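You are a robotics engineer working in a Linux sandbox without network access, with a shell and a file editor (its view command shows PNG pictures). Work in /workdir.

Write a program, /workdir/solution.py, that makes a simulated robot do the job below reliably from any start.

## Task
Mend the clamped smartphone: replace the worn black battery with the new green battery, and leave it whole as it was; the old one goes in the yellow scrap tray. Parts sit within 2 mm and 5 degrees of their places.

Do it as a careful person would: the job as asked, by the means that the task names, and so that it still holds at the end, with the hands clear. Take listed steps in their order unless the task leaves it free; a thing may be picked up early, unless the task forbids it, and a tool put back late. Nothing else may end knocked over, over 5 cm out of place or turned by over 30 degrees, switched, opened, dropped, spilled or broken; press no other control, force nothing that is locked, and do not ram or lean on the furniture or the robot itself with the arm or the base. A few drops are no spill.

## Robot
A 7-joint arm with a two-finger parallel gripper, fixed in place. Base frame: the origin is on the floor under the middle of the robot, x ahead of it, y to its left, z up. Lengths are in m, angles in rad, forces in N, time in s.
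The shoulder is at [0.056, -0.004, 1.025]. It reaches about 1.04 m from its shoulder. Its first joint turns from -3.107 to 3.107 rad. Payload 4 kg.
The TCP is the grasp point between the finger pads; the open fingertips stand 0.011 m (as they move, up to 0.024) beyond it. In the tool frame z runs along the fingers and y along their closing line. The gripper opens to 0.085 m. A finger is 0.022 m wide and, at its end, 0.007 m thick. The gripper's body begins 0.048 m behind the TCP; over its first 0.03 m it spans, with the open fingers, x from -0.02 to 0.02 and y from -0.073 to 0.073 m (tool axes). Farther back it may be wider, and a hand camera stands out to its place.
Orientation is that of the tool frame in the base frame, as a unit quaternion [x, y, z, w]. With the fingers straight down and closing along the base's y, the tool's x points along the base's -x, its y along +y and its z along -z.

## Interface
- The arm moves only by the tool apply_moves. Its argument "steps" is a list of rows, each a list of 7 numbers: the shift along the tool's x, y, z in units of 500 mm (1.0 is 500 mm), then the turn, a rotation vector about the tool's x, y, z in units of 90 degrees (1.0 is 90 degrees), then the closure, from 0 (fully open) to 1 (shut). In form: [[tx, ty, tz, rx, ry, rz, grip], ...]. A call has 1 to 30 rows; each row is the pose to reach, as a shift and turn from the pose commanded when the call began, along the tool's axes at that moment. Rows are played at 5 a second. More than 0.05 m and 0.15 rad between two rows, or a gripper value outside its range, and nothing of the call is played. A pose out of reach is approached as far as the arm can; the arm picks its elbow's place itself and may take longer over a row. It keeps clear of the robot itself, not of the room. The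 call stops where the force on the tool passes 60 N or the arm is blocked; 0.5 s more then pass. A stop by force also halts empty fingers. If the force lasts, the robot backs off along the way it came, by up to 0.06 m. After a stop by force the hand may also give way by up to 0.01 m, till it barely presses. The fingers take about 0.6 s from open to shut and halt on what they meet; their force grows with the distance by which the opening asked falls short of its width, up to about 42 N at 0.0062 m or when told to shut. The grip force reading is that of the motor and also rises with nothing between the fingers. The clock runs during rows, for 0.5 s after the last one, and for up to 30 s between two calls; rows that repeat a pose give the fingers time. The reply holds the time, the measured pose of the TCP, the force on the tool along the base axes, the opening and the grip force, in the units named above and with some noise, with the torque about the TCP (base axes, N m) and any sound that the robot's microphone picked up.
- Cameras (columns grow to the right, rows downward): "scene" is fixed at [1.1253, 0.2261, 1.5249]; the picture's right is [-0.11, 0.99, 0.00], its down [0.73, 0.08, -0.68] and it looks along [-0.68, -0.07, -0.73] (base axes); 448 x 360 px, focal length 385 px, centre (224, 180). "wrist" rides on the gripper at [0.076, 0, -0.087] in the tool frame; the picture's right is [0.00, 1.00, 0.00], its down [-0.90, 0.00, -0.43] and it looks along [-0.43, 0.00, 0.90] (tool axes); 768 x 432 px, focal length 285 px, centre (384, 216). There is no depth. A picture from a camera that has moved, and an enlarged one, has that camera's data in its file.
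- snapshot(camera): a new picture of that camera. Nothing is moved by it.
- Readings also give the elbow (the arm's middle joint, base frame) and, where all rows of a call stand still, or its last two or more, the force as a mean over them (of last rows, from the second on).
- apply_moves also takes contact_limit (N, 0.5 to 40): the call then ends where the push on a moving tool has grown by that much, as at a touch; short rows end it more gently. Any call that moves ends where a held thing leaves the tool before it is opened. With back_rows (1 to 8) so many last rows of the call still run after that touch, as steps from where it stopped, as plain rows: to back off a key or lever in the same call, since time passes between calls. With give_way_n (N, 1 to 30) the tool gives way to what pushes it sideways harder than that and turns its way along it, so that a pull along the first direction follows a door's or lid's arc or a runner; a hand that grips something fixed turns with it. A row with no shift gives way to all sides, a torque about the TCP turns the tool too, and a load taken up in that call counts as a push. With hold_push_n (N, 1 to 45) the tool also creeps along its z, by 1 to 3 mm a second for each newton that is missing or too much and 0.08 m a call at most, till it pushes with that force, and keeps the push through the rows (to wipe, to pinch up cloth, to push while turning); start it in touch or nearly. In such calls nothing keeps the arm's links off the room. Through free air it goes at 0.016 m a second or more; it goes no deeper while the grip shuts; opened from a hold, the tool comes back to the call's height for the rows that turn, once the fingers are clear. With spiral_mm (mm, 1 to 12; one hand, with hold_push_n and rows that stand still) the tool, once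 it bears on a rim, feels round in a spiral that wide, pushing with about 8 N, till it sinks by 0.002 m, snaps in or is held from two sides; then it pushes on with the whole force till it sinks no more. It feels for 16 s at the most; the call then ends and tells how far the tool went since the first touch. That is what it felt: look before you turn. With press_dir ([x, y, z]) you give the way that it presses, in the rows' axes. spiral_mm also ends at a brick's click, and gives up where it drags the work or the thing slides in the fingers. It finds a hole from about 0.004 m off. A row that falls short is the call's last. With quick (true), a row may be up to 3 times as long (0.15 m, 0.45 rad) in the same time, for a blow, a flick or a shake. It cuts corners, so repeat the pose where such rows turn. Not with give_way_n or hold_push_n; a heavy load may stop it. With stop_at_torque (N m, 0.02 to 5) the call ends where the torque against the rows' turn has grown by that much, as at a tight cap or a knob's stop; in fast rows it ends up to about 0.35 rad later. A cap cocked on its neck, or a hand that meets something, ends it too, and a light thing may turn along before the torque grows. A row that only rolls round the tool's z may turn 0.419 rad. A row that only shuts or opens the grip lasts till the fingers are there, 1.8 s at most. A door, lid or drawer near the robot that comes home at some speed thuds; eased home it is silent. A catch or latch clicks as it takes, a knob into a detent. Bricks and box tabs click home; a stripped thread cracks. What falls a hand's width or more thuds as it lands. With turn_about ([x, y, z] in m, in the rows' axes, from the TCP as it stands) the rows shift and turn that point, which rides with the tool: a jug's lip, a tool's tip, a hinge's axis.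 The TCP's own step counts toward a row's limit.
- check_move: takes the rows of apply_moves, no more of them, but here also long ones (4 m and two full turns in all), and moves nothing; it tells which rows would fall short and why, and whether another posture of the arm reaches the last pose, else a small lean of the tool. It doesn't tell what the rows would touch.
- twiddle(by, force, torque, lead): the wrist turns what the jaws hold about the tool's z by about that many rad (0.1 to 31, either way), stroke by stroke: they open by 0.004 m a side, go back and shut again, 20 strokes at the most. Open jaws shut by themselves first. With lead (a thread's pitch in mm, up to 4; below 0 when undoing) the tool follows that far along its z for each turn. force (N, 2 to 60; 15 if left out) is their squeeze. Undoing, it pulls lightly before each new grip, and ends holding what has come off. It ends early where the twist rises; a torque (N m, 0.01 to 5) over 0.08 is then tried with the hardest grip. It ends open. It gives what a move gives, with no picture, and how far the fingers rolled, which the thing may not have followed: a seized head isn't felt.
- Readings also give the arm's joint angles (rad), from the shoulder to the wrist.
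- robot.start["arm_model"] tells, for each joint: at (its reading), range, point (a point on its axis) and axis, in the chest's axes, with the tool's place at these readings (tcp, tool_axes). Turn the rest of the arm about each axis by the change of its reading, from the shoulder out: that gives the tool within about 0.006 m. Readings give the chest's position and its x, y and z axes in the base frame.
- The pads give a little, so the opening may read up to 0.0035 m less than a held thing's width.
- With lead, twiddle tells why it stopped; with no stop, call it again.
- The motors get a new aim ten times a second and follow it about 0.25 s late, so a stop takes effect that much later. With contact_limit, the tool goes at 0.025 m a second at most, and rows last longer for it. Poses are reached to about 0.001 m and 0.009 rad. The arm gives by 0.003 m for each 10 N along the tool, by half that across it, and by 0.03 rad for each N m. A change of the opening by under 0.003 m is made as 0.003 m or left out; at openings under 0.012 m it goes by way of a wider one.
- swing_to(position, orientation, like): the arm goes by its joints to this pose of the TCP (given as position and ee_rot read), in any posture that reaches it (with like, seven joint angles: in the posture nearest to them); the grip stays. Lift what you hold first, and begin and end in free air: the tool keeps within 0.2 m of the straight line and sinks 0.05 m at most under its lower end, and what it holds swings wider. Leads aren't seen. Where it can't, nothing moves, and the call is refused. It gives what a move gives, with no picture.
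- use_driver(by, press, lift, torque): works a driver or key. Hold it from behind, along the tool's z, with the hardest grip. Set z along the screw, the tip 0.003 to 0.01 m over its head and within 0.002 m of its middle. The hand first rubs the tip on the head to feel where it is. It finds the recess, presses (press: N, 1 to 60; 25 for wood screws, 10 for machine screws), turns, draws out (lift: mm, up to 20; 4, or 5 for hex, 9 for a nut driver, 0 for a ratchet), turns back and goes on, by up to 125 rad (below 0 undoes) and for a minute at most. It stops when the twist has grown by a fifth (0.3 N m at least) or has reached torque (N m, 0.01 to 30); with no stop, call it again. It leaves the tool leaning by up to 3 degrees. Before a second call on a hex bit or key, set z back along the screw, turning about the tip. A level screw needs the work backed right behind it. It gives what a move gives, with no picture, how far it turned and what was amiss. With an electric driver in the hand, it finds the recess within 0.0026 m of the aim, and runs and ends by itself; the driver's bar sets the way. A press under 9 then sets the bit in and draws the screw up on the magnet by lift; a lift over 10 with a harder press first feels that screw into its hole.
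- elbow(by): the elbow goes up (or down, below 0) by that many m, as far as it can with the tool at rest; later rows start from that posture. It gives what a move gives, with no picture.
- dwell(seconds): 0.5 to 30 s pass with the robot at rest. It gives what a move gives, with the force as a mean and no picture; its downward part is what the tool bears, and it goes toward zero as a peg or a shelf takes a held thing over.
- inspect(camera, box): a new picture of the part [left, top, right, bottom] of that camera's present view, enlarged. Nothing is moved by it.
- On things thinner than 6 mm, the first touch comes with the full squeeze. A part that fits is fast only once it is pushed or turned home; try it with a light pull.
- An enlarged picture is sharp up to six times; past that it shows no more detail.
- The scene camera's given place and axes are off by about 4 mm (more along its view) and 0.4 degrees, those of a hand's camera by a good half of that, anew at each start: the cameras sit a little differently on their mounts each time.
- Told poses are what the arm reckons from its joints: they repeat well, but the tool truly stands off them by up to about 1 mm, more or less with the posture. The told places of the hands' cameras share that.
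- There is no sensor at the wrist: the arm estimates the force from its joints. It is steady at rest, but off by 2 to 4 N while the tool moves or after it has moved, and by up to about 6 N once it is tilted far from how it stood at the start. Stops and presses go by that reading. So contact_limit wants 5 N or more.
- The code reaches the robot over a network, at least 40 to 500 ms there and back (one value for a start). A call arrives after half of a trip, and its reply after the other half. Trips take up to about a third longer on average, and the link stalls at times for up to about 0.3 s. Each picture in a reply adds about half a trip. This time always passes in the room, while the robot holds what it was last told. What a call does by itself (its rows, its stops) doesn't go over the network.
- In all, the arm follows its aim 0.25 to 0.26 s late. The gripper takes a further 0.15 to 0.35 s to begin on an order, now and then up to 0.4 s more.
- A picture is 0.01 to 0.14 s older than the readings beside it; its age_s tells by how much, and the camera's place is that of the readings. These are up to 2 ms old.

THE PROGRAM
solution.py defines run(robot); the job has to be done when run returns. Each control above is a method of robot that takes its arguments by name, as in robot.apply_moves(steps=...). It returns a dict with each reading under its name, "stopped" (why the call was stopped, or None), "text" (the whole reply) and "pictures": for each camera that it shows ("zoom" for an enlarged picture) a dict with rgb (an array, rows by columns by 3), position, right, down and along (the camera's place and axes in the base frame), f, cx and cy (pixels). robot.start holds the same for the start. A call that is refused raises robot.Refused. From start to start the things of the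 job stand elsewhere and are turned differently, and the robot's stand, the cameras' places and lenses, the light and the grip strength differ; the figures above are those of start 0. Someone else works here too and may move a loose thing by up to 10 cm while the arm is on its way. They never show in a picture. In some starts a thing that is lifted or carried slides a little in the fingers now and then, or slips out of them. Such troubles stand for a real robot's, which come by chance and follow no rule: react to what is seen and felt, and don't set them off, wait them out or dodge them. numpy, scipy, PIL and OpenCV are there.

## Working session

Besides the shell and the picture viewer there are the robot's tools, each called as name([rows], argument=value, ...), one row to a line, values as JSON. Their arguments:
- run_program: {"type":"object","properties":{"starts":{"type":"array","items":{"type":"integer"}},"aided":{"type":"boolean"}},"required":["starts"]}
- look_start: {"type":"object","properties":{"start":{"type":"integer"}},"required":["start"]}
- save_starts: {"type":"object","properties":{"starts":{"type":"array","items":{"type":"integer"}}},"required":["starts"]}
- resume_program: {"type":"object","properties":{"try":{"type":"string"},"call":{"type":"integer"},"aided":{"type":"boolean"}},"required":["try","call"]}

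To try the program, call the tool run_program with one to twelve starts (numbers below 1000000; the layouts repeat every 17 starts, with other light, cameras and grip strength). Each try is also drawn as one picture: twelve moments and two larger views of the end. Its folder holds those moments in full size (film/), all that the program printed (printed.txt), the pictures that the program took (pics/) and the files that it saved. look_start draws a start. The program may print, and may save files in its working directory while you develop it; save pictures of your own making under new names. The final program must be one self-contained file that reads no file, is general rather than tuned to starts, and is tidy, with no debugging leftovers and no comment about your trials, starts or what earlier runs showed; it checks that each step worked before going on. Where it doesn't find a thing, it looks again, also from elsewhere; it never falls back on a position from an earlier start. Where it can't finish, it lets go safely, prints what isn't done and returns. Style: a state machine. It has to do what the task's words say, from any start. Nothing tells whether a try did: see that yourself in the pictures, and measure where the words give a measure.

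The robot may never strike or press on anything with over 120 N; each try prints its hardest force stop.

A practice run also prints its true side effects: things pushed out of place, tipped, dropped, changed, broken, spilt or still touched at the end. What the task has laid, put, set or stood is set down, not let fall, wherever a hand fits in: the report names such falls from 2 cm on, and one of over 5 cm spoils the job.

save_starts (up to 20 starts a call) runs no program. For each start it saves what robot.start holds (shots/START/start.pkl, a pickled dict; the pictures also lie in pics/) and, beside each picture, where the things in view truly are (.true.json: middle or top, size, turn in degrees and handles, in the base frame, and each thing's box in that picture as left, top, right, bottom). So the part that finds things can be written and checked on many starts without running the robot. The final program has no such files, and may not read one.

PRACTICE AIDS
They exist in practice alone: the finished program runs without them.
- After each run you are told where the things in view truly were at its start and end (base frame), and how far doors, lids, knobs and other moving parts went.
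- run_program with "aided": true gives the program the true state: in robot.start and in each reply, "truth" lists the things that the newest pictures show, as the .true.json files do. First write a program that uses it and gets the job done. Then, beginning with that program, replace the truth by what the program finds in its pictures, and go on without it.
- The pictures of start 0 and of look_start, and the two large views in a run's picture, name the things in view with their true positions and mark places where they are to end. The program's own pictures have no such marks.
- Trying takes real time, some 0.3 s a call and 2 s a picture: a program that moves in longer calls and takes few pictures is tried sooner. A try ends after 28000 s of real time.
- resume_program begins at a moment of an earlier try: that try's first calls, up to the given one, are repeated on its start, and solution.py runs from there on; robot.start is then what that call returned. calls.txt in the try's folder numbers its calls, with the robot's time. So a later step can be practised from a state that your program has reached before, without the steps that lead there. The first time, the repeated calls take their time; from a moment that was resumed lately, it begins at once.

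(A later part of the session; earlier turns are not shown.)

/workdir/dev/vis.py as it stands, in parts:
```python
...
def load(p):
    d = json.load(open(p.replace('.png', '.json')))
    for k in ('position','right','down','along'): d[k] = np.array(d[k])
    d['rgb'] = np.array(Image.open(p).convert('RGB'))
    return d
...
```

run_program(starts=[1000,1001,1002,1003,1004,1005,1006,1007,1008,1009,1010,1011], aided=false)

```text
start 1000: the program ran to its end; ended at 468 s after 379 calls; force stops 0; side effects: none; picture: runs/046_start1000/film.png
truly, at the start (base frame, m): new green battery middle [0.583, 0.237, 0.771], turned -49.0 degrees; phone back cover middle [0.527, 0.371, 0.797], turned -45.0 degrees
truly, at the end (base frame, m): phone back cover middle [0.527, 0.371, 0.797], turned -45.0 degrees; worn black battery middle [0.714, 0.176, 0.768], turned -49.0 degrees; yellow scrap tray top [0.714, 0.175, 0.766], turned -49.0 degrees; scrap tray middle [0.714, 0.175, 0.772], turned -49.0 degrees; phone leaflet middle [0.87, 0.027, 0.829], turned -43.0 degrees; screen cloth middle [0.99, 0.21, 0.761], its own corners [[0.883, 0.208, 0.761], [0.99, 0.106, 0.761], [1.094, 0.21, 0.761], [0.987, 0.312, 0.761]], 100% lying open; UV lamp start key middle [0.979, 0.362, 0.842], slid to -0.0 (shut 0.0, open 0.001); battery tester switch middle [0.79, 0.507, 0.786], turned to -14.0 degrees (shut -14.0, open 14.0); water bottle cap middle [1.078, 0.096, 0.927], turned -45.0 degrees; water bottle middle [1.078, 0.096, 0.846], turned -45.0 degrees; UV lamp drawer middle [0.98, 0.464, 0.78], slid to 0.0 (shut 0.0, open 0.165); UV curing lamp middle [1.004, 0.488, 0.812], turned -45.0 degrees
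truly, parts that move: tester charge key slides from 0 (shut) to 1 (open) mm: -0 at the start, -0 to -0 on the way, -0 at the end; battery tester switch turns from -14 (shut) to 14 (open) degrees: -14 at the start, -14 to -14 on the way, -14 at the end; warming plate dial turns from 0 (shut) to 180 (open) degrees: 0 at the start, 0 to 0 on the way, 0 at the end; tester contact lid turns from 0 (shut) to 105 (open) degrees: -0 at the start, -0 to -0 on the way, -0 at the end; UV lamp start key slides from 0 (shut) to 1 (open) mm: -0 at the start, -0 to -0 on the way, -0 at the end; UV lamp drawer slides from 0 (shut) to 165 (open) mm: 0 at the start, 0 to 0 on the way, 0 at the end; bit case lid turns from 0 (shut) to 120 (open) degrees: -0 at the start, -0 to -0 on the way, -0 at the end
Done: the new battery is in, the phone is whole, the worn battery is in the scrap tray.

start 1001: the program ran to its end; ended at 565 s after 417 calls; force stops 0; side effects: none; picture: runs/046_start1001/film.png
truly, at the start (base frame, m): new green battery middle [0.653, 0.352, 0.768], turned -54.0 degrees; phone back cover middle [0.562, 0.478, 0.797], turned -45.0 degrees; yellow scrap tray top [0.736, 0.273, 0.766], turned -39.0 degrees
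truly, at the end (base frame, m): phone back cover middle [0.562, 0.478, 0.797], turned -45.0 degrees; worn black battery middle [0.736, 0.273, 0.768], turned -39.0 degrees; yellow scrap tray top [0.736, 0.273, 0.766], turned -39.0 degrees; scrap tray middle [0.736, 0.273, 0.772], turned -39.0 degrees; phone leaflet middle [0.909, 0.134, 0.829], turned -45.0 degrees; screen cloth middle [1.026, 0.316, 0.761], its own corners [[0.918, 0.314, 0.761], [1.025, 0.212, 0.761], [1.129, 0.316, 0.761], [1.022, 0.418, 0.761]], 100% lying open; battery tester switch middle [0.825, 0.613, 0.786], turned to -14.0 degrees (shut -14.0, open 14.0); water bottle middle [1.114, 0.202, 0.846], turned -45.0 degrees
truly, parts that move: tester charge key slides from 0 (shut) to 1 (open) mm: -0 at the start, -0 to -0 on the way, -0 at the end; battery tester switch turns from -14 (shut) to 14 (open) degrees: -14 at the start, -14 to -14 on the way, -14 at the end; UV lamp drawer slides from 0 (shut) to 165 (open) mm: 0 at the start, 0 to 0 on the way, 0 at the end
Done: the new battery is in, the phone is whole, the worn battery is in the scrap tray.

start 1002: the program ran to its end; ended at 469 s after 393 calls; force stops 0; side effects: none; picture: runs/046_start1002/film.png
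truly, at the start (base frame, m): new green battery middle [0.481, 0.328, 0.771], turned -38.0 degrees; phone back cover middle [0.421, 0.477, 0.797], turned -45.0 degrees; yellow scrap tray top [0.585, 0.274, 0.766], turned -45.0 degrees; scrap tray middle [0.585, 0.274, 0.772], turned -45.0 degrees
truly, at the end (base frame, m): phone back cover middle [0.421, 0.477, 0.797], turned -45.0 degrees; worn black battery middle [0.585, 0.274, 0.768], turned -45.0 degrees; yellow scrap tray top [0.585, 0.274, 0.766], turned -45.0 degrees; scrap tray middle [0.585, 0.274, 0.772], turned -45.0 degrees; phone leaflet middle [0.767, 0.134, 0.829], turned -45.0 degrees; screen cloth middle [0.884, 0.315, 0.761], its own corners [[0.777, 0.314, 0.761], [0.884, 0.212, 0.761], [0.988, 0.316, 0.761], [0.881, 0.418, 0.761]], 100% lying open; UV lamp start key middle [0.873, 0.467, 0.842], slid to -0.0 (shut 0.0, open 0.001); water bottle cap middle [0.972, 0.202, 0.927], turned -45.0 degrees; water bottle middle [0.972, 0.202, 0.846], turned -45.0 degrees; UV lamp drawer middle [0.874, 0.57, 0.78], slid to 0.0 (shut 0.0, open 0.165)
truly, parts that move: tester charge key slides from 0 (shut) to 1 (open) mm: -0 at the start, -0 to -0 on the way, -0 at the end; battery tester switch turns from -14 (shut) to 14 (open) degrees: -14 at the start, -14 to -14 on the way, -14 at the end; warming plate switch turns from -14 (shut) to 14 (open) degrees: -14 at the start, -14 to -14 on the way, -14 at the end; warming plate dial turns from 0 (shut) to 180 (open) degrees: 0 at the start, 0 to 0 on the way, 0 at the end; tester contact lid turns from 0 (shut) to 105 (open) degrees: -0 at the start, -0 to -0 on the way, -0 at the end; UV lamp start key slides from 0 (shut) to 1 (open) mm: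 -0 at the start, -0 to -0 on the way, -0 at the end; UV lamp drawer slides from 0 (shut) to 165 (open) mm: 0 at the start, 0 to 0 on the way, 0 at the end; bit case lid turns from 0 (shut) to 120 (open) degrees: -0 at the start, -0 to -0 on the way, -0 at the end
back cover: it no longer seems to lie where it was seen
Done: the new battery is in, the phone is whole, the worn battery is in the scrap tray.

start 1003: the program ran to its end; ended at 477 s after 423 calls; force stops 0; side effects: none; picture: runs/046_start1003/film.png
truly, at the start (base frame, m): new green battery middle [0.533, 0.32, 0.771], turned -47.0 degrees; phone back cover middle [0.421, 0.407, 0.797], turned -45.0 degrees; yellow scrap tray top [0.594, 0.211, 0.766], turned -45.0 degrees; scrap tray middle [0.594, 0.211, 0.772], turned -45.0 degrees
truly, at the end (base frame, m): phone back cover middle [0.421, 0.407, 0.797], turned -45.0 degrees; worn black battery middle [0.594, 0.211, 0.768], turned -45.0 degrees; yellow scrap tray top [0.594, 0.211, 0.766], turned -45.0 degrees; scrap tray middle [0.594, 0.211, 0.772], turned -45.0 degrees; phone leaflet middle [0.767, 0.063, 0.829], turned -45.0 degrees; screen cloth middle [0.884, 0.245, 0.761], its own corners [[0.777, 0.243, 0.761], [0.884, 0.141, 0.761], [0.988, 0.245, 0.761], [0.881, 0.347, 0.761]], 100% lying open; UV lamp start key middle [0.873, 0.397, 0.842], slid to -0.0 (shut 0.0, open 0.001); battery tester switch middle [0.684, 0.542, 0.786], turned to -14.0 degrees (shut -14.0, open 14.0); water bottle cap middle [0.972, 0.131, 0.927], turned -45.0 degrees; water bottle middle [0.972, 0.131, 0.846], turned -45.0 degrees; UV lamp drawer middle [0.874, 0.499, 0.78], slid to 0.0 (shut 0.0, open 0.165); UV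 curing lamp middle [0.898, 0.523, 0.812], turned -45.0 degrees
truly, parts that move: battery tester switch turns from -14 (shut) to 14 (open) degrees: -14 at the start, -14 to -14 on the way, -14 at the end; warming plate switch turns from -14 (shut) to 14 (open) degrees: -14 at the start, -14 to -14 on the way, -14 at the end; warming plate dial turns from 0 (shut) to 180 (open) degrees: 0 at the start, 0 to 0 on the way, 0 at the end; tester contact lid turns from 0 (shut) to 105 (open) degrees: -0 at the start, -0 to -0 on the way, -0 at the end; tester charge key slides from 0 (shut) to 1 (open) mm: -0 at the start, -0 to -0 on the way, -0 at the end; UV lamp start key slides from 0 (shut) to 1 (open) mm: -0 at the start, -0 to -0 on the way, -0 at the end; UV lamp drawer slides from 0 (shut) to 165 (open) mm: 0 at the start, 0 to 0 on the way, 0 at the end; bit case lid turns from 0 (shut) to 120 (open) degrees: -0 at the start, -0 to -0 on the way, -0 at the end
Done: the new battery is in, the phone is whole, the worn battery is in the scrap tray.

start 1004: the program ran to its end; ended at 437 s after 400 calls; force stops 0; side effects: none; picture: runs/046_start1004/film.png
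truly, at the start (base frame, m): new green battery middle [0.597, 0.278, 0.768], turned -59.0 degrees; phone back cover middle [0.491, 0.407, 0.797], turned -45.0 degrees; yellow scrap tray top [0.682, 0.221, 0.766], turned -48.0 degrees
truly, at the end (base frame, m): phone back cover middle [0.491, 0.407, 0.797], turned -45.0 degrees; worn black battery middle [0.681, 0.222, 0.768], turned -48.0 degrees; yellow scrap tray top [0.682, 0.221, 0.766], turned -48.0 degrees; scrap tray middle [0.682, 0.221, 0.772], turned -48.0 degrees; phone leaflet middle [0.833, 0.063, 0.829], turned -46.0 degrees; screen cloth middle [0.955, 0.245, 0.761], its own corners [[0.848, 0.243, 0.761], [0.954, 0.141, 0.761], [1.059, 0.245, 0.761], [0.952, 0.347, 0.761]], 100% lying open; water bottle cap middle [1.043, 0.131, 0.927], turned -45.0 degrees; water bottle middle [1.043, 0.131, 0.846], turned -45.0 degrees; UV lamp drawer middle [0.944, 0.499, 0.78], slid to 0.0 (shut 0.0, open 0.165); UV curing lamp middle [0.969, 0.523, 0.812], turned -45.0 degrees
truly, parts that move: tester charge key slides from 0 (shut) to 1 (open) mm: -0 at the start, -0 to -0 on the way, -0 at the end; battery tester switch turns from -14 (shut) to 14 (open) degrees: -14 at the start, -14 to -14 on the way, -14 at the end; warming plate switch turns from -14 (shut) to 14 (open) degrees: -14 at the start, -14 to -14 on the way, -14 at the end; warming plate dial turns from 0 (shut) to 180 (open) degrees: 0 at the start, 0 to 0 on the way, 0 at the end; tester contact lid turns from 0 (shut) to 105 (open) degrees: -0 at the start, -0 to -0 on the way, -0 at the end; UV lamp drawer slides from 0 (shut) to 165 (open) mm: 0 at the start, 0 to 0 on the way, 0 at the end; UV lamp start key slides from 0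 (shut) to 1 (open) mm: -0 at the start, -0 to -0 on the way, -0 at the end
back cover: it slipped out of the fingers
coil plate: it slipped out of the fingers
Done: the new battery is in, the phone is whole, the worn battery is in the scrap tray.

start 1005: the program ran to its end; ended at 485 s after 408 calls; force stops 0; side effects: none; picture: runs/046_start1005/film.png
truly, at the start (base frame, m): new green battery middle [0.674, 0.343, 0.771], turned -44.0 degrees; phone back cover middle [0.527, 0.442, 0.797], turned -45.0 degrees; yellow scrap tray top [0.716, 0.239, 0.766], turned -45.0 degrees
truly, at the end (base frame, m): phone back cover middle [0.527, 0.442, 0.797], turned -45.0 degrees; worn black battery middle [0.716, 0.239, 0.768], turned -45.0 degrees; yellow scrap tray top [0.716, 0.239, 0.766], turned -45.0 degrees; scrap tray middle [0.716, 0.239, 0.772], turned -45.0 degrees; phone leaflet middle [0.868, 0.095, 0.829], turned -45.0 degrees; screen cloth middle [0.991, 0.28, 0.761], its own corners [[0.883, 0.278, 0.761], [0.99, 0.176, 0.761], [1.094, 0.28, 0.761], [0.987, 0.382, 0.761]], 100% lying open; water bottle cap middle [1.078, 0.166, 0.927], turned -45.0 degrees; water bottle middle [1.078, 0.166, 0.846], turned -45.0 degrees; UV lamp drawer middle [0.98, 0.534, 0.78], slid to 0.0 (shut 0.0, open 0.165)
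truly, parts that move: battery tester switch turns from -14 (shut) to 14 (open) degrees: -14 at the start, -14 to -14 on the way, -14 at the end; tester charge key slides from 0 (shut) to 1 (open) mm: -0 at the start, -0 to -0 on the way, -0 at the end; UV lamp drawer slides from 0 (shut) to 165 (open) mm: 0 at the start, 0 to 0 on the way, 0 at the end; UV lamp start key slides from 0 (shut) to 1 (open) mm: -0 at the start, -0 to -0 on the way, -0 at the end
back cover: it no longer seems to lie where it was seen
Done: the new battery is in, the phone is whole, the worn battery is in the scrap tray.

start 1006: the program ran to its end; ended at 485 s after 394 calls; force stops 0; side effects: none; picture: runs/046_start1006/film.png
truly, at the start (base frame, m): new green battery middle [0.451, 0.349, 0.768], turned -64.0 degrees; phone back cover middle [0.35, 0.477, 0.797], turned -45.0 degrees; yellow scrap tray top [0.545, 0.285, 0.766], turned -47.0 degrees; scrap tray middle [0.545, 0.285, 0.772], turned -47.0 degrees; phone leaflet middle [0.696, 0.134, 0.829], turned -45.0 degrees
truly, at the end (base frame, m): phone back cover middle [0.35, 0.477, 0.797], turned -45.0 degrees; worn black battery middle [0.544, 0.286, 0.768], turned -46.0 degrees; yellow scrap tray top [0.545, 0.285, 0.766], turned -47.0 degrees; scrap tray middle [0.545, 0.285, 0.772], turned -47.0 degrees; phone leaflet middle [0.696, 0.134, 0.829], turned -45.0 degrees; screen cloth middle [0.814, 0.316, 0.761], its own corners [[0.706, 0.314, 0.761], [0.813, 0.212, 0.761], [0.917, 0.316, 0.761], [0.81, 0.418, 0.761]], 100% lying open; UV lamp start key middle [0.802, 0.468, 0.842], slid to -0.0 (shut 0.0, open 0.001); battery tester switch middle [0.613, 0.613, 0.786], turned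 to -14.0 degrees (shut -14.0, open 14.0); water bottle cap middle [0.901, 0.202, 0.927], turned -45.0 degrees; water bottle middle [0.901, 0.202, 0.846], turned -45.0 degrees; UV lamp drawer middle [0.803, 0.57, 0.78], slid to 0.0 (shut 0.0, open 0.165); UV curing lamp middle [0.827, 0.594, 0.812], turned -45.0 degrees; ultrasonic bath start key middle [0.97, 0.327, 0.806], slid to -0.0 (shut 0.0, open 0.001)
truly, parts that move: tester charge key slides from 0 (shut) to 1 (open) mm: -0 at the start, -0 to -0 on the way, -0 at the end; battery tester switch turns from -14 (shut) to 14 (open) degrees: -14 at the start, -14 to -14 on the way, -14 at the end; warming plate switch turns from -14 (shut) to 14 (open) degrees: -14 at the start, -14 to -14 on the way, -14 at the end; warming plate dial turns from 0 (shut) to 180 (open) degrees: 0 at the start, 0 to 0 on the way, 0 at the end; tester contact lid turns from 0 (shut) to 105 (open) degrees: -0 at the start, -0 to -0 on the way, -0 at the end; UV lamp start key slides from 0 (shut) to 1 (open) mm: -0 at the start, -0 to -0 on the way, -0 at the end; UV lamp drawer slides from 0 (shut) to 165 (open) mm: 0 at the start, 0 to 0 on the way, 0 at the end; ultrasonic bath start key slides from 0 (shut) to 1 (open) mm: -0 at the start, -0 to -0 on the way, -0 at the end
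Done: the new battery is in, the phone is whole, the worn battery is in the scrap tray.

start 1007: the program ran to its end; ended at 478 s after 409 calls; force stops 0; side effects: none; picture: runs/046_start1007/film.png
truly, at the start (base frame, m): new green battery middle [0.491, 0.295, 0.769], turned -45.0 degrees; phone back cover middle [0.385, 0.442, 0.797], turned -45.0 degrees; yellow scrap tray top [0.566, 0.235, 0.766], turned -46.0 degrees; scrap tray middle [0.566, 0.235, 0.772], turned -46.0 degrees; phone leaflet middle [0.723, 0.088, 0.829], turned -46.0 degrees
truly, at the end (base frame, m): phone back cover middle [0.385, 0.442, 0.797], turned -45.0 degrees; worn black battery middle [0.566, 0.236, 0.768], turned -46.0 degrees; yellow scrap tray top [0.566, 0.235, 0.766], turned -46.0 degrees; scrap tray middle [0.566, 0.235, 0.772], turned -46.0 degrees; phone leaflet middle [0.723, 0.088, 0.829], turned -46.0 degrees; screen cloth middle [0.849, 0.28, 0.761], its own corners [[0.741, 0.278, 0.761], [0.848, 0.177, 0.761], [0.952, 0.281, 0.761], [0.845, 0.383, 0.761]], 100% lying open; water bottle middle [0.937, 0.167, 0.846], turned -45.0 degrees; UV lamp drawer middle [0.838, 0.535, 0.78], slid to 0.0 (shut 0.0, open 0.165)
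truly, parts that move: tester charge key slides from 0 (shut) to 1 (open) mm: -0 at the start, -0 to -0 on the way, -0 at the end; battery tester switch turns from -14 (shut) to 14 (open) degrees: -14 at the start, -14 to -14 on the way, -14 at the end; tester contact lid turns from 0 (shut) to 105 (open) degrees: -0 at the start, -0 to -0 on the way, -0 at the end; warming plate switch turns from -14 (shut) to 14 (open) degrees: -14 at the start, -14 to -14 on the way, -14 at the end; warming plate dial turns from 0 (shut) to 180 (open) degrees: 0 at the start, 0 to 0 on the way, 0 at the end; UV lamp drawer slides from 0 (shut) to 165 (open) mm: 0 at the start, 0 to 0 on the way, 0 at the end; UV lamp start key slides from 0 (shut) to 1 (open) mm: -0 at the start, -0 to -0 on the way, -0 at the end
Done: the new battery is in, the phone is whole, the worn battery is in the scrap tray.

start 1008: the program ran to its end; ended at 534 s after 412 calls; force stops 0; side effects: none; picture: runs/046_start1008/film.png
truly, at the start (base frame, m): new green battery middle [0.563, 0.28, 0.77], turned -46.0 degrees; phone back cover middle [0.491, 0.407, 0.797], turned -45.0 degrees; yellow scrap tray top [0.667, 0.201, 0.766], turned -46.0 degrees
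truly, at the end (base frame, m): phone back cover middle [0.491, 0.407, 0.797], turned -45.0 degrees; worn black battery middle [0.667, 0.202, 0.768], turned -46.0 degrees; yellow scrap tray top [0.667, 0.201, 0.766], turned -46.0 degrees; scrap tray middle [0.667, 0.201, 0.772], turned -46.0 degrees; phone leaflet middle [0.838, 0.063, 0.829], turned -45.0 degrees; screen cloth middle [0.955, 0.245, 0.761], its own corners [[0.848, 0.243, 0.761], [0.954, 0.141, 0.761], [1.059, 0.245, 0.761], [0.952, 0.347, 0.761]], 100% lying open; water bottle middle [1.043, 0.131, 0.846], turned -45.0 degrees; UV lamp drawer middle [0.944, 0.499, 0.78], slid to 0.0 (shut 0.0, open 0.165)
truly, parts that move: tester charge key slides from 0 (shut) to 1 (open) mm: -0 at the start, -0 to -0 on the way, -0 at the end; battery tester switch turns from -14 (shut) to 14 (open) degrees: -14 at the start, -14 to -14 on the way, -14 at the end; warming plate dial turns from 0 (shut) to 180 (open) degrees: 0 at the start, 0 to 0 on the way, 0 at the end; tester contact lid turns from 0 (shut) to 105 (open) degrees: -0 at the start, -0 to -0 on the way, -0 at the end; UV lamp drawer slides from 0 (shut) to 165 (open) mm: 0 at the start, 0 to 0 on the way, 0 at the end; UV lamp start key slides from 0 (shut) to 1 (open) mm: -0 at the start, -0 to -0 on the way, -0 at the end
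Done: the new battery is in, the phone is whole, the worn battery is in the scrap tray.

start 1009: the program ran to its end; ended at 573 s after 411 calls; force stops 0; side effects: none; picture: runs/046_start1009/film.png
truly, at the start (base frame, m): new green battery middle [0.654, 0.299, 0.764], turned -58.0 degrees; phone back cover middle [0.562, 0.407, 0.797], turned -45.0 degrees; yellow scrap tray top [0.738, 0.2, 0.766], turned -46.0 degrees
truly, at the end (base frame, m): phone back cover middle [0.562, 0.407, 0.797], turned -45.0 degrees; worn black battery middle [0.737, 0.2, 0.768], turned -46.0 degrees; yellow scrap tray top [0.738, 0.2, 0.766], turned -46.0 degrees; scrap tray middle [0.738, 0.2, 0.772], turned -46.0 degrees; phone leaflet middle [0.909, 0.063, 0.829], turned -45.0 degrees; screen cloth middle [1.026, 0.245, 0.761], its own corners [[0.918, 0.243, 0.761], [1.025, 0.141, 0.761], [1.129, 0.245, 0.761], [1.022, 0.347, 0.761]], 100% lying open; water bottle cap middle [1.114, 0.131, 0.927], turned -45.0 degrees; water bottle middle [1.114, 0.131, 0.846], turned -45.0 degrees; UV lamp drawer middle [1.015, 0.499, 0.78], slid to 0.0 (shut 0.0, open 0.165)
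truly, parts that move: tester charge key slides from 0 (shut) to 1 (open) mm: -0 at the start, -0 to -0 on the way, -0 at the end; battery tester switch turns from -14 (shut) to 14 (open) degrees: -14 at the start, -14 to -14 on the way, -14 at the end; warming plate dial turns from 0 (shut) to 180 (open) degrees: 0 at the start, 0 to 0 on the way, 0 at the end; tester contact lid turns from 0 (shut) to 105 (open) degrees: -0 at the start, -0 to -0 on the way, -0 at the end; UV lamp drawer slides from 0 (shut) to 165 (open) mm: 0 at the start, 0 to 0 on the way, 0 at the end; UV lamp start key slides from 0 (shut) to 1 (open) mm: -0 at the start, -0 to -0 on the way, -0 at the end; bit case lid turns from 0 (shut) to 120 (open) degrees: -0 at the start, -0 to -0 on the way, -0 at the end; ultrasonic bath start key slides from 0 (shut) to 1 (open) mm: -0 at the start, -0 to -0 on the way, -0 at the end
coil plate: it slipped out of the fingers
new battery: it slipped out of the fingers
Done: the new battery is in, the phone is whole, the worn battery is in the scrap tray.

start 1010: the program ran to its end; ended at 532 s after 433 calls; force stops 0; side effects: none; picture: runs/046_start1010/film.png
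truly, at the start (base frame, m): new green battery middle [0.483, 0.33, 0.771], turned -44.0 degrees; phone back cover middle [0.421, 0.477, 0.797], turned -45.0 degrees; yellow scrap tray top [0.599, 0.272, 0.766], turned -47.0 degrees
truly, at the end (base frame, m): phone back cover middle [0.421, 0.477, 0.797], turned -45.0 degrees; worn black battery middle [0.598, 0.273, 0.768], turned -48.0 degrees; yellow scrap tray top [0.599, 0.272, 0.766], turned -47.0 degrees; scrap tray middle [0.599, 0.272, 0.772], turned -47.0 degrees; phone leaflet middle [0.774, 0.136, 0.829], turned -42.0 degrees; screen cloth middle [0.884, 0.316, 0.761], its own corners [[0.777, 0.314, 0.761], [0.884, 0.212, 0.761], [0.988, 0.316, 0.761], [0.881, 0.418, 0.761]], 100% lying open; battery tester switch middle [0.684, 0.613, 0.786], turned to -14.0 degrees (shut -14.0, open 14.0); water bottle middle [0.972, 0.202, 0.846], turned -45.0 degrees; UV lamp drawer middle [0.873, 0.57, 0.78], slid to 0.0 (shut 0.0, open 0.165)
truly, parts that move: battery tester switch turns from -14 (shut) to 14 (open) degrees: -14 at the start, -14 to -14 on the way, -14 at the end; warming plate switch turns from -14 (shut) to 14 (open) degrees: -14 at the start, -14 to -14 on the way, -14 at the end; warming plate dial turns from 0 (shut) to 180 (open) degrees: 0 at the start, 0 to 0 on the way, 0 at the end; tester charge key slides from 0 (shut) to 1 (open) mm: -0 at the start, -0 to -0 on the way, -0 at the end; tester contact lid turns from 0 (shut) to 105 (open) degrees: -0 at the start, -0 to -0 on the way, -0 at the end; UV lamp drawer slides from 0 (shut) to 165 (open) mm: 0 at the start, 0 to 0 on the way, 0 at the end; UV lamp start key slides from 0 (shut) to 1 (open) mm: -0 at the start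, -0 to -0 on the way, -0 at the end
worn battery: it slipped out of the fingers
Done: the new battery is in, the phone is whole, the worn battery is in the scrap tray.

start 1011: the program ran to its end; ended at 549 s after 415 calls; force stops 0; side effects: none; picture: runs/046_start1011/film.png
truly, at the start (base frame, m): new green battery middle [0.615, 0.258, 0.764], turned -44.0 degrees; phone back cover middle [0.527, 0.371, 0.797], turned -45.0 degrees; yellow scrap tray top [0.698, 0.163, 0.766], turned -48.0 degrees; white phone middle [0.527, 0.612, 0.764], turned 45.0 degrees
truly, at the end (base frame, m): phone back cover middle [0.527, 0.371, 0.797], turned -45.0 degrees; worn black battery middle [0.698, 0.163, 0.768], turned -47.0 degrees; yellow scrap tray top [0.698, 0.163, 0.766], turned -48.0 degrees; scrap tray middle [0.698, 0.163, 0.772], turned -48.0 degrees; phone leaflet middle [0.873, 0.028, 0.829], turned -45.0 degrees; screen cloth middle [0.99, 0.21, 0.761], its own corners [[0.883, 0.208, 0.761], [0.99, 0.106, 0.761], [1.094, 0.21, 0.761], [0.987, 0.312, 0.761]], 100% lying open; water bottle middle [1.078, 0.096, 0.846], turned -45.0 degrees; UV lamp drawer middle [0.98, 0.464, 0.78], slid to 0.0 (shut 0.0, open 0.165)
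truly, parts that move: tester charge key slides from 0 (shut) to 1 (open) mm: -0 at the start, -0 to -0 on the way, -0 at the end; battery tester switch turns from -14 (shut) to 14 (open) degrees: -14 at the start, -14 to -14 on the way, -14 at the end; warming plate dial turns from 0 (shut) to 180 (open) degrees: 0 at the start, 0 to 0 on the way, 0 at the end; warming plate switch turns from -14 (shut) to 14 (open) degrees: -14 at the start, -14 to -14 on the way, -14 at the end; UV lamp drawer slides from 0 (shut) to 165 (open) mm: 0 at the start, 0 to 0 on the way, 0 at the end; UV lamp start key slides from 0 (shut) to 1 (open) mm: -0 at the start, -0 to -0 on the way, -0 at the end
Done: the new battery is in, the phone is whole, the worn battery is in the scrap tray.
```

```bash
cd /workdir; md5sum solution.py dev/final_candidate1.py; ls runs | tail -13; ls runs/046_start1004 runs/046_start1004/film; ls runs/046_start1004/pics | wc -l; ls runs/046_start1004/pics | tail -30 | tr '\n' ' '; echo; for d in runs/046_*; do echo "$d: $(tr '\n' '|' < $d/printed.txt | cut -c1-220)"; done
```

```text
9d118fe48f0198c190fae2a298f51c17  solution.py
9d118fe48f0198c190fae2a298f51c17  dev/final_candidate1.py
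045_start365
046_start1000
046_start1001
046_start1002
046_start1003
046_start1004
046_start1005
046_start1006
046_start1007
046_start1008
046_start1009
046_start1010
046_start1011
runs/046_start1004:
calls.txt
film
film.png
pics
printed.txt
solution.py

runs/046_start1004/film:
00_0s.png
01_21s.png
02_47s.png
03_68s.png
04_93s.png
05_116s.png
06_148s.png
07_187s.png
08_234s.png
09_289s.png
10_359s.png
11_437s.png
164
349_zoom.json 349_zoom.png 354_zoom.json 354_zoom.png 376_zoom.json 376_zoom.png 379_zoom.json 379_zoom.png 382_zoom.json 382_zoom.png 385_zoom.json 385_zoom.png 391_zoom.json 391_zoom.png 397_zoom.json 397_zoom.png 402_zoom.json 402_zoom.png 424_zoom.json 424_zoom.png 428_zoom.json 428_zoom.png 431_zoom.json 431_zoom.png 434_zoom.json 434_zoom.png 437_zoom.json 437_zoom.png 440_zoom.json 440_zoom.png 
runs/046_start1000: Done: the new battery is in, the phone is whole, the worn battery is in the scrap tray.|
runs/046_start1001: Done: the new battery is in, the phone is whole, the worn battery is in the scrap tray.|
runs/046_start1002: back cover: it no longer seems to lie where it was seen|Done: the new battery is in, the phone is whole, the worn battery is in the scrap tray.|
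runs/046_start1003: Done: the new battery is in, the phone is whole, the worn battery is in the scrap tray.|
runs/046_start1004: back cover: it slipped out of the fingers|coil plate: it slipped out of the fingers|Done: the new battery is in, the phone is whole, the worn battery is in the scrap tray.|
runs/046_start1005: back cover: it no longer seems to lie where it was seen|Done: the new battery is in, the phone is whole, the worn battery is in the scrap tray.|
runs/046_start1006: Done: the new battery is in, the phone is whole, the worn battery is in the scrap tray.|
runs/046_start1007: Done: the new battery is in, the phone is whole, the worn battery is in the scrap tray.|
runs/046_start1008: Done: the new battery is in, the phone is whole, the worn battery is in the scrap tray.|
runs/046_start1009: coil plate: it slipped out of the fingers|new battery: it slipped out of the fingers|Done: the new battery is in, the phone is whole, the worn battery is in the scrap tray.|
runs/046_start1010: worn battery: it slipped out of the fingers|Done: the new battery is in, the phone is whole, the worn battery is in the scrap tray.|
runs/046_start1011: Done: the new battery is in, the phone is whole, the worn battery is in the scrap tray.|
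```

View /workdir/runs/046_start1004/film.png

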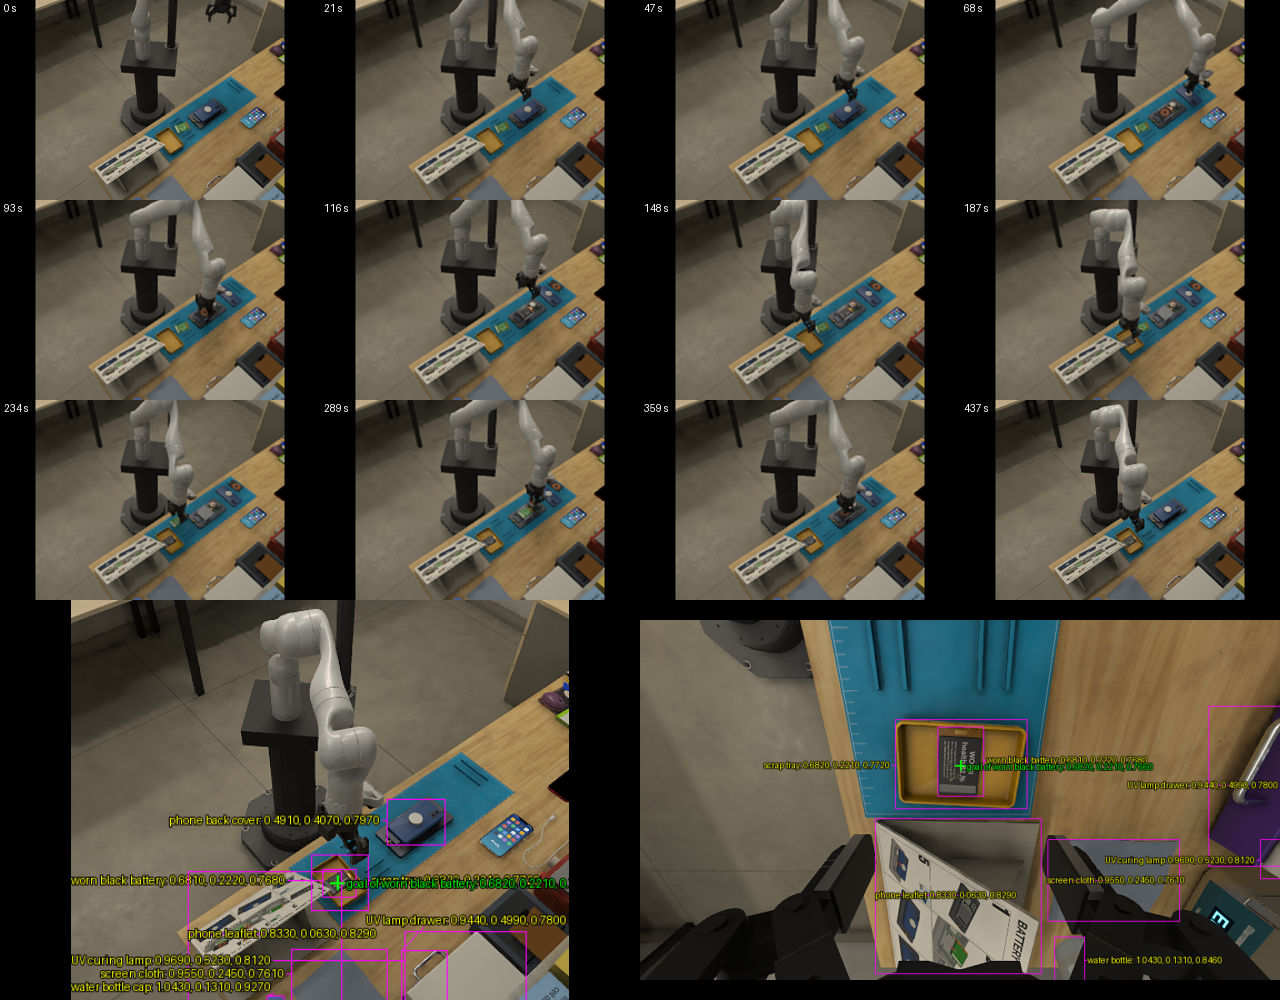

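```bash
cd /workdir; cat > dev/seated.py <<'E'
import sys,glob,json,re,numpy as np
from PIL import Image,ImageDraw
covers=dict(zip(range(1000,1012),[(.527,.371),(.562,.478),(.421,.477),(.421,.407),(.491,.407),(.527,.442),(.35,.477),(.385,.442),(.491,.407),(.562,.407),(.421,.477),(.527,.371)]))
rows=[]
for s,c in covers.items():
    d=f'runs/046_start{s}/pics'; hits=[]
    for f in sorted(glob.glob(d+'/*_zoom.json'),key=lambda f:int(re.findall(r'(\d+)_zoom',f)[0])):
        j=json.load(open(f)); im=Image.open(f[:-4]+'png'); w,h=im.size
        p=np.array(j['position']); r=np.array(j['along'])+np.array(j['right'])*(w/2-j['cx'])/j['f']+np.array(j['down'])*(h/2-j['cy'])/j['f']
        q=p+r*(0.79-p[2])/r[2]
        if np.hypot(*(q[:2]-c))<0.05 and p[2]>0.945: hits.append(im)
    pick=hits[-7::2]
    row=Image.new('RGB',(4*300,169))
    for k,im in enumerate(pick): row.paste(im.resize((300,169)),(300*k,0))
    ImageDraw.Draw(row).text((3,3),str(s),fill=(255,255,0)); rows.append(row)
for n in (0,1):
    out=Image.new('RGB',(1200,169*6))
    for k,r in enumerate(rows[6*n:6*n+6]): out.paste(r,(0,169*k))
    out.save(f'pics/seated{n}.png')
E
python dev/seated.py && echo ok
```

```text
ok
```

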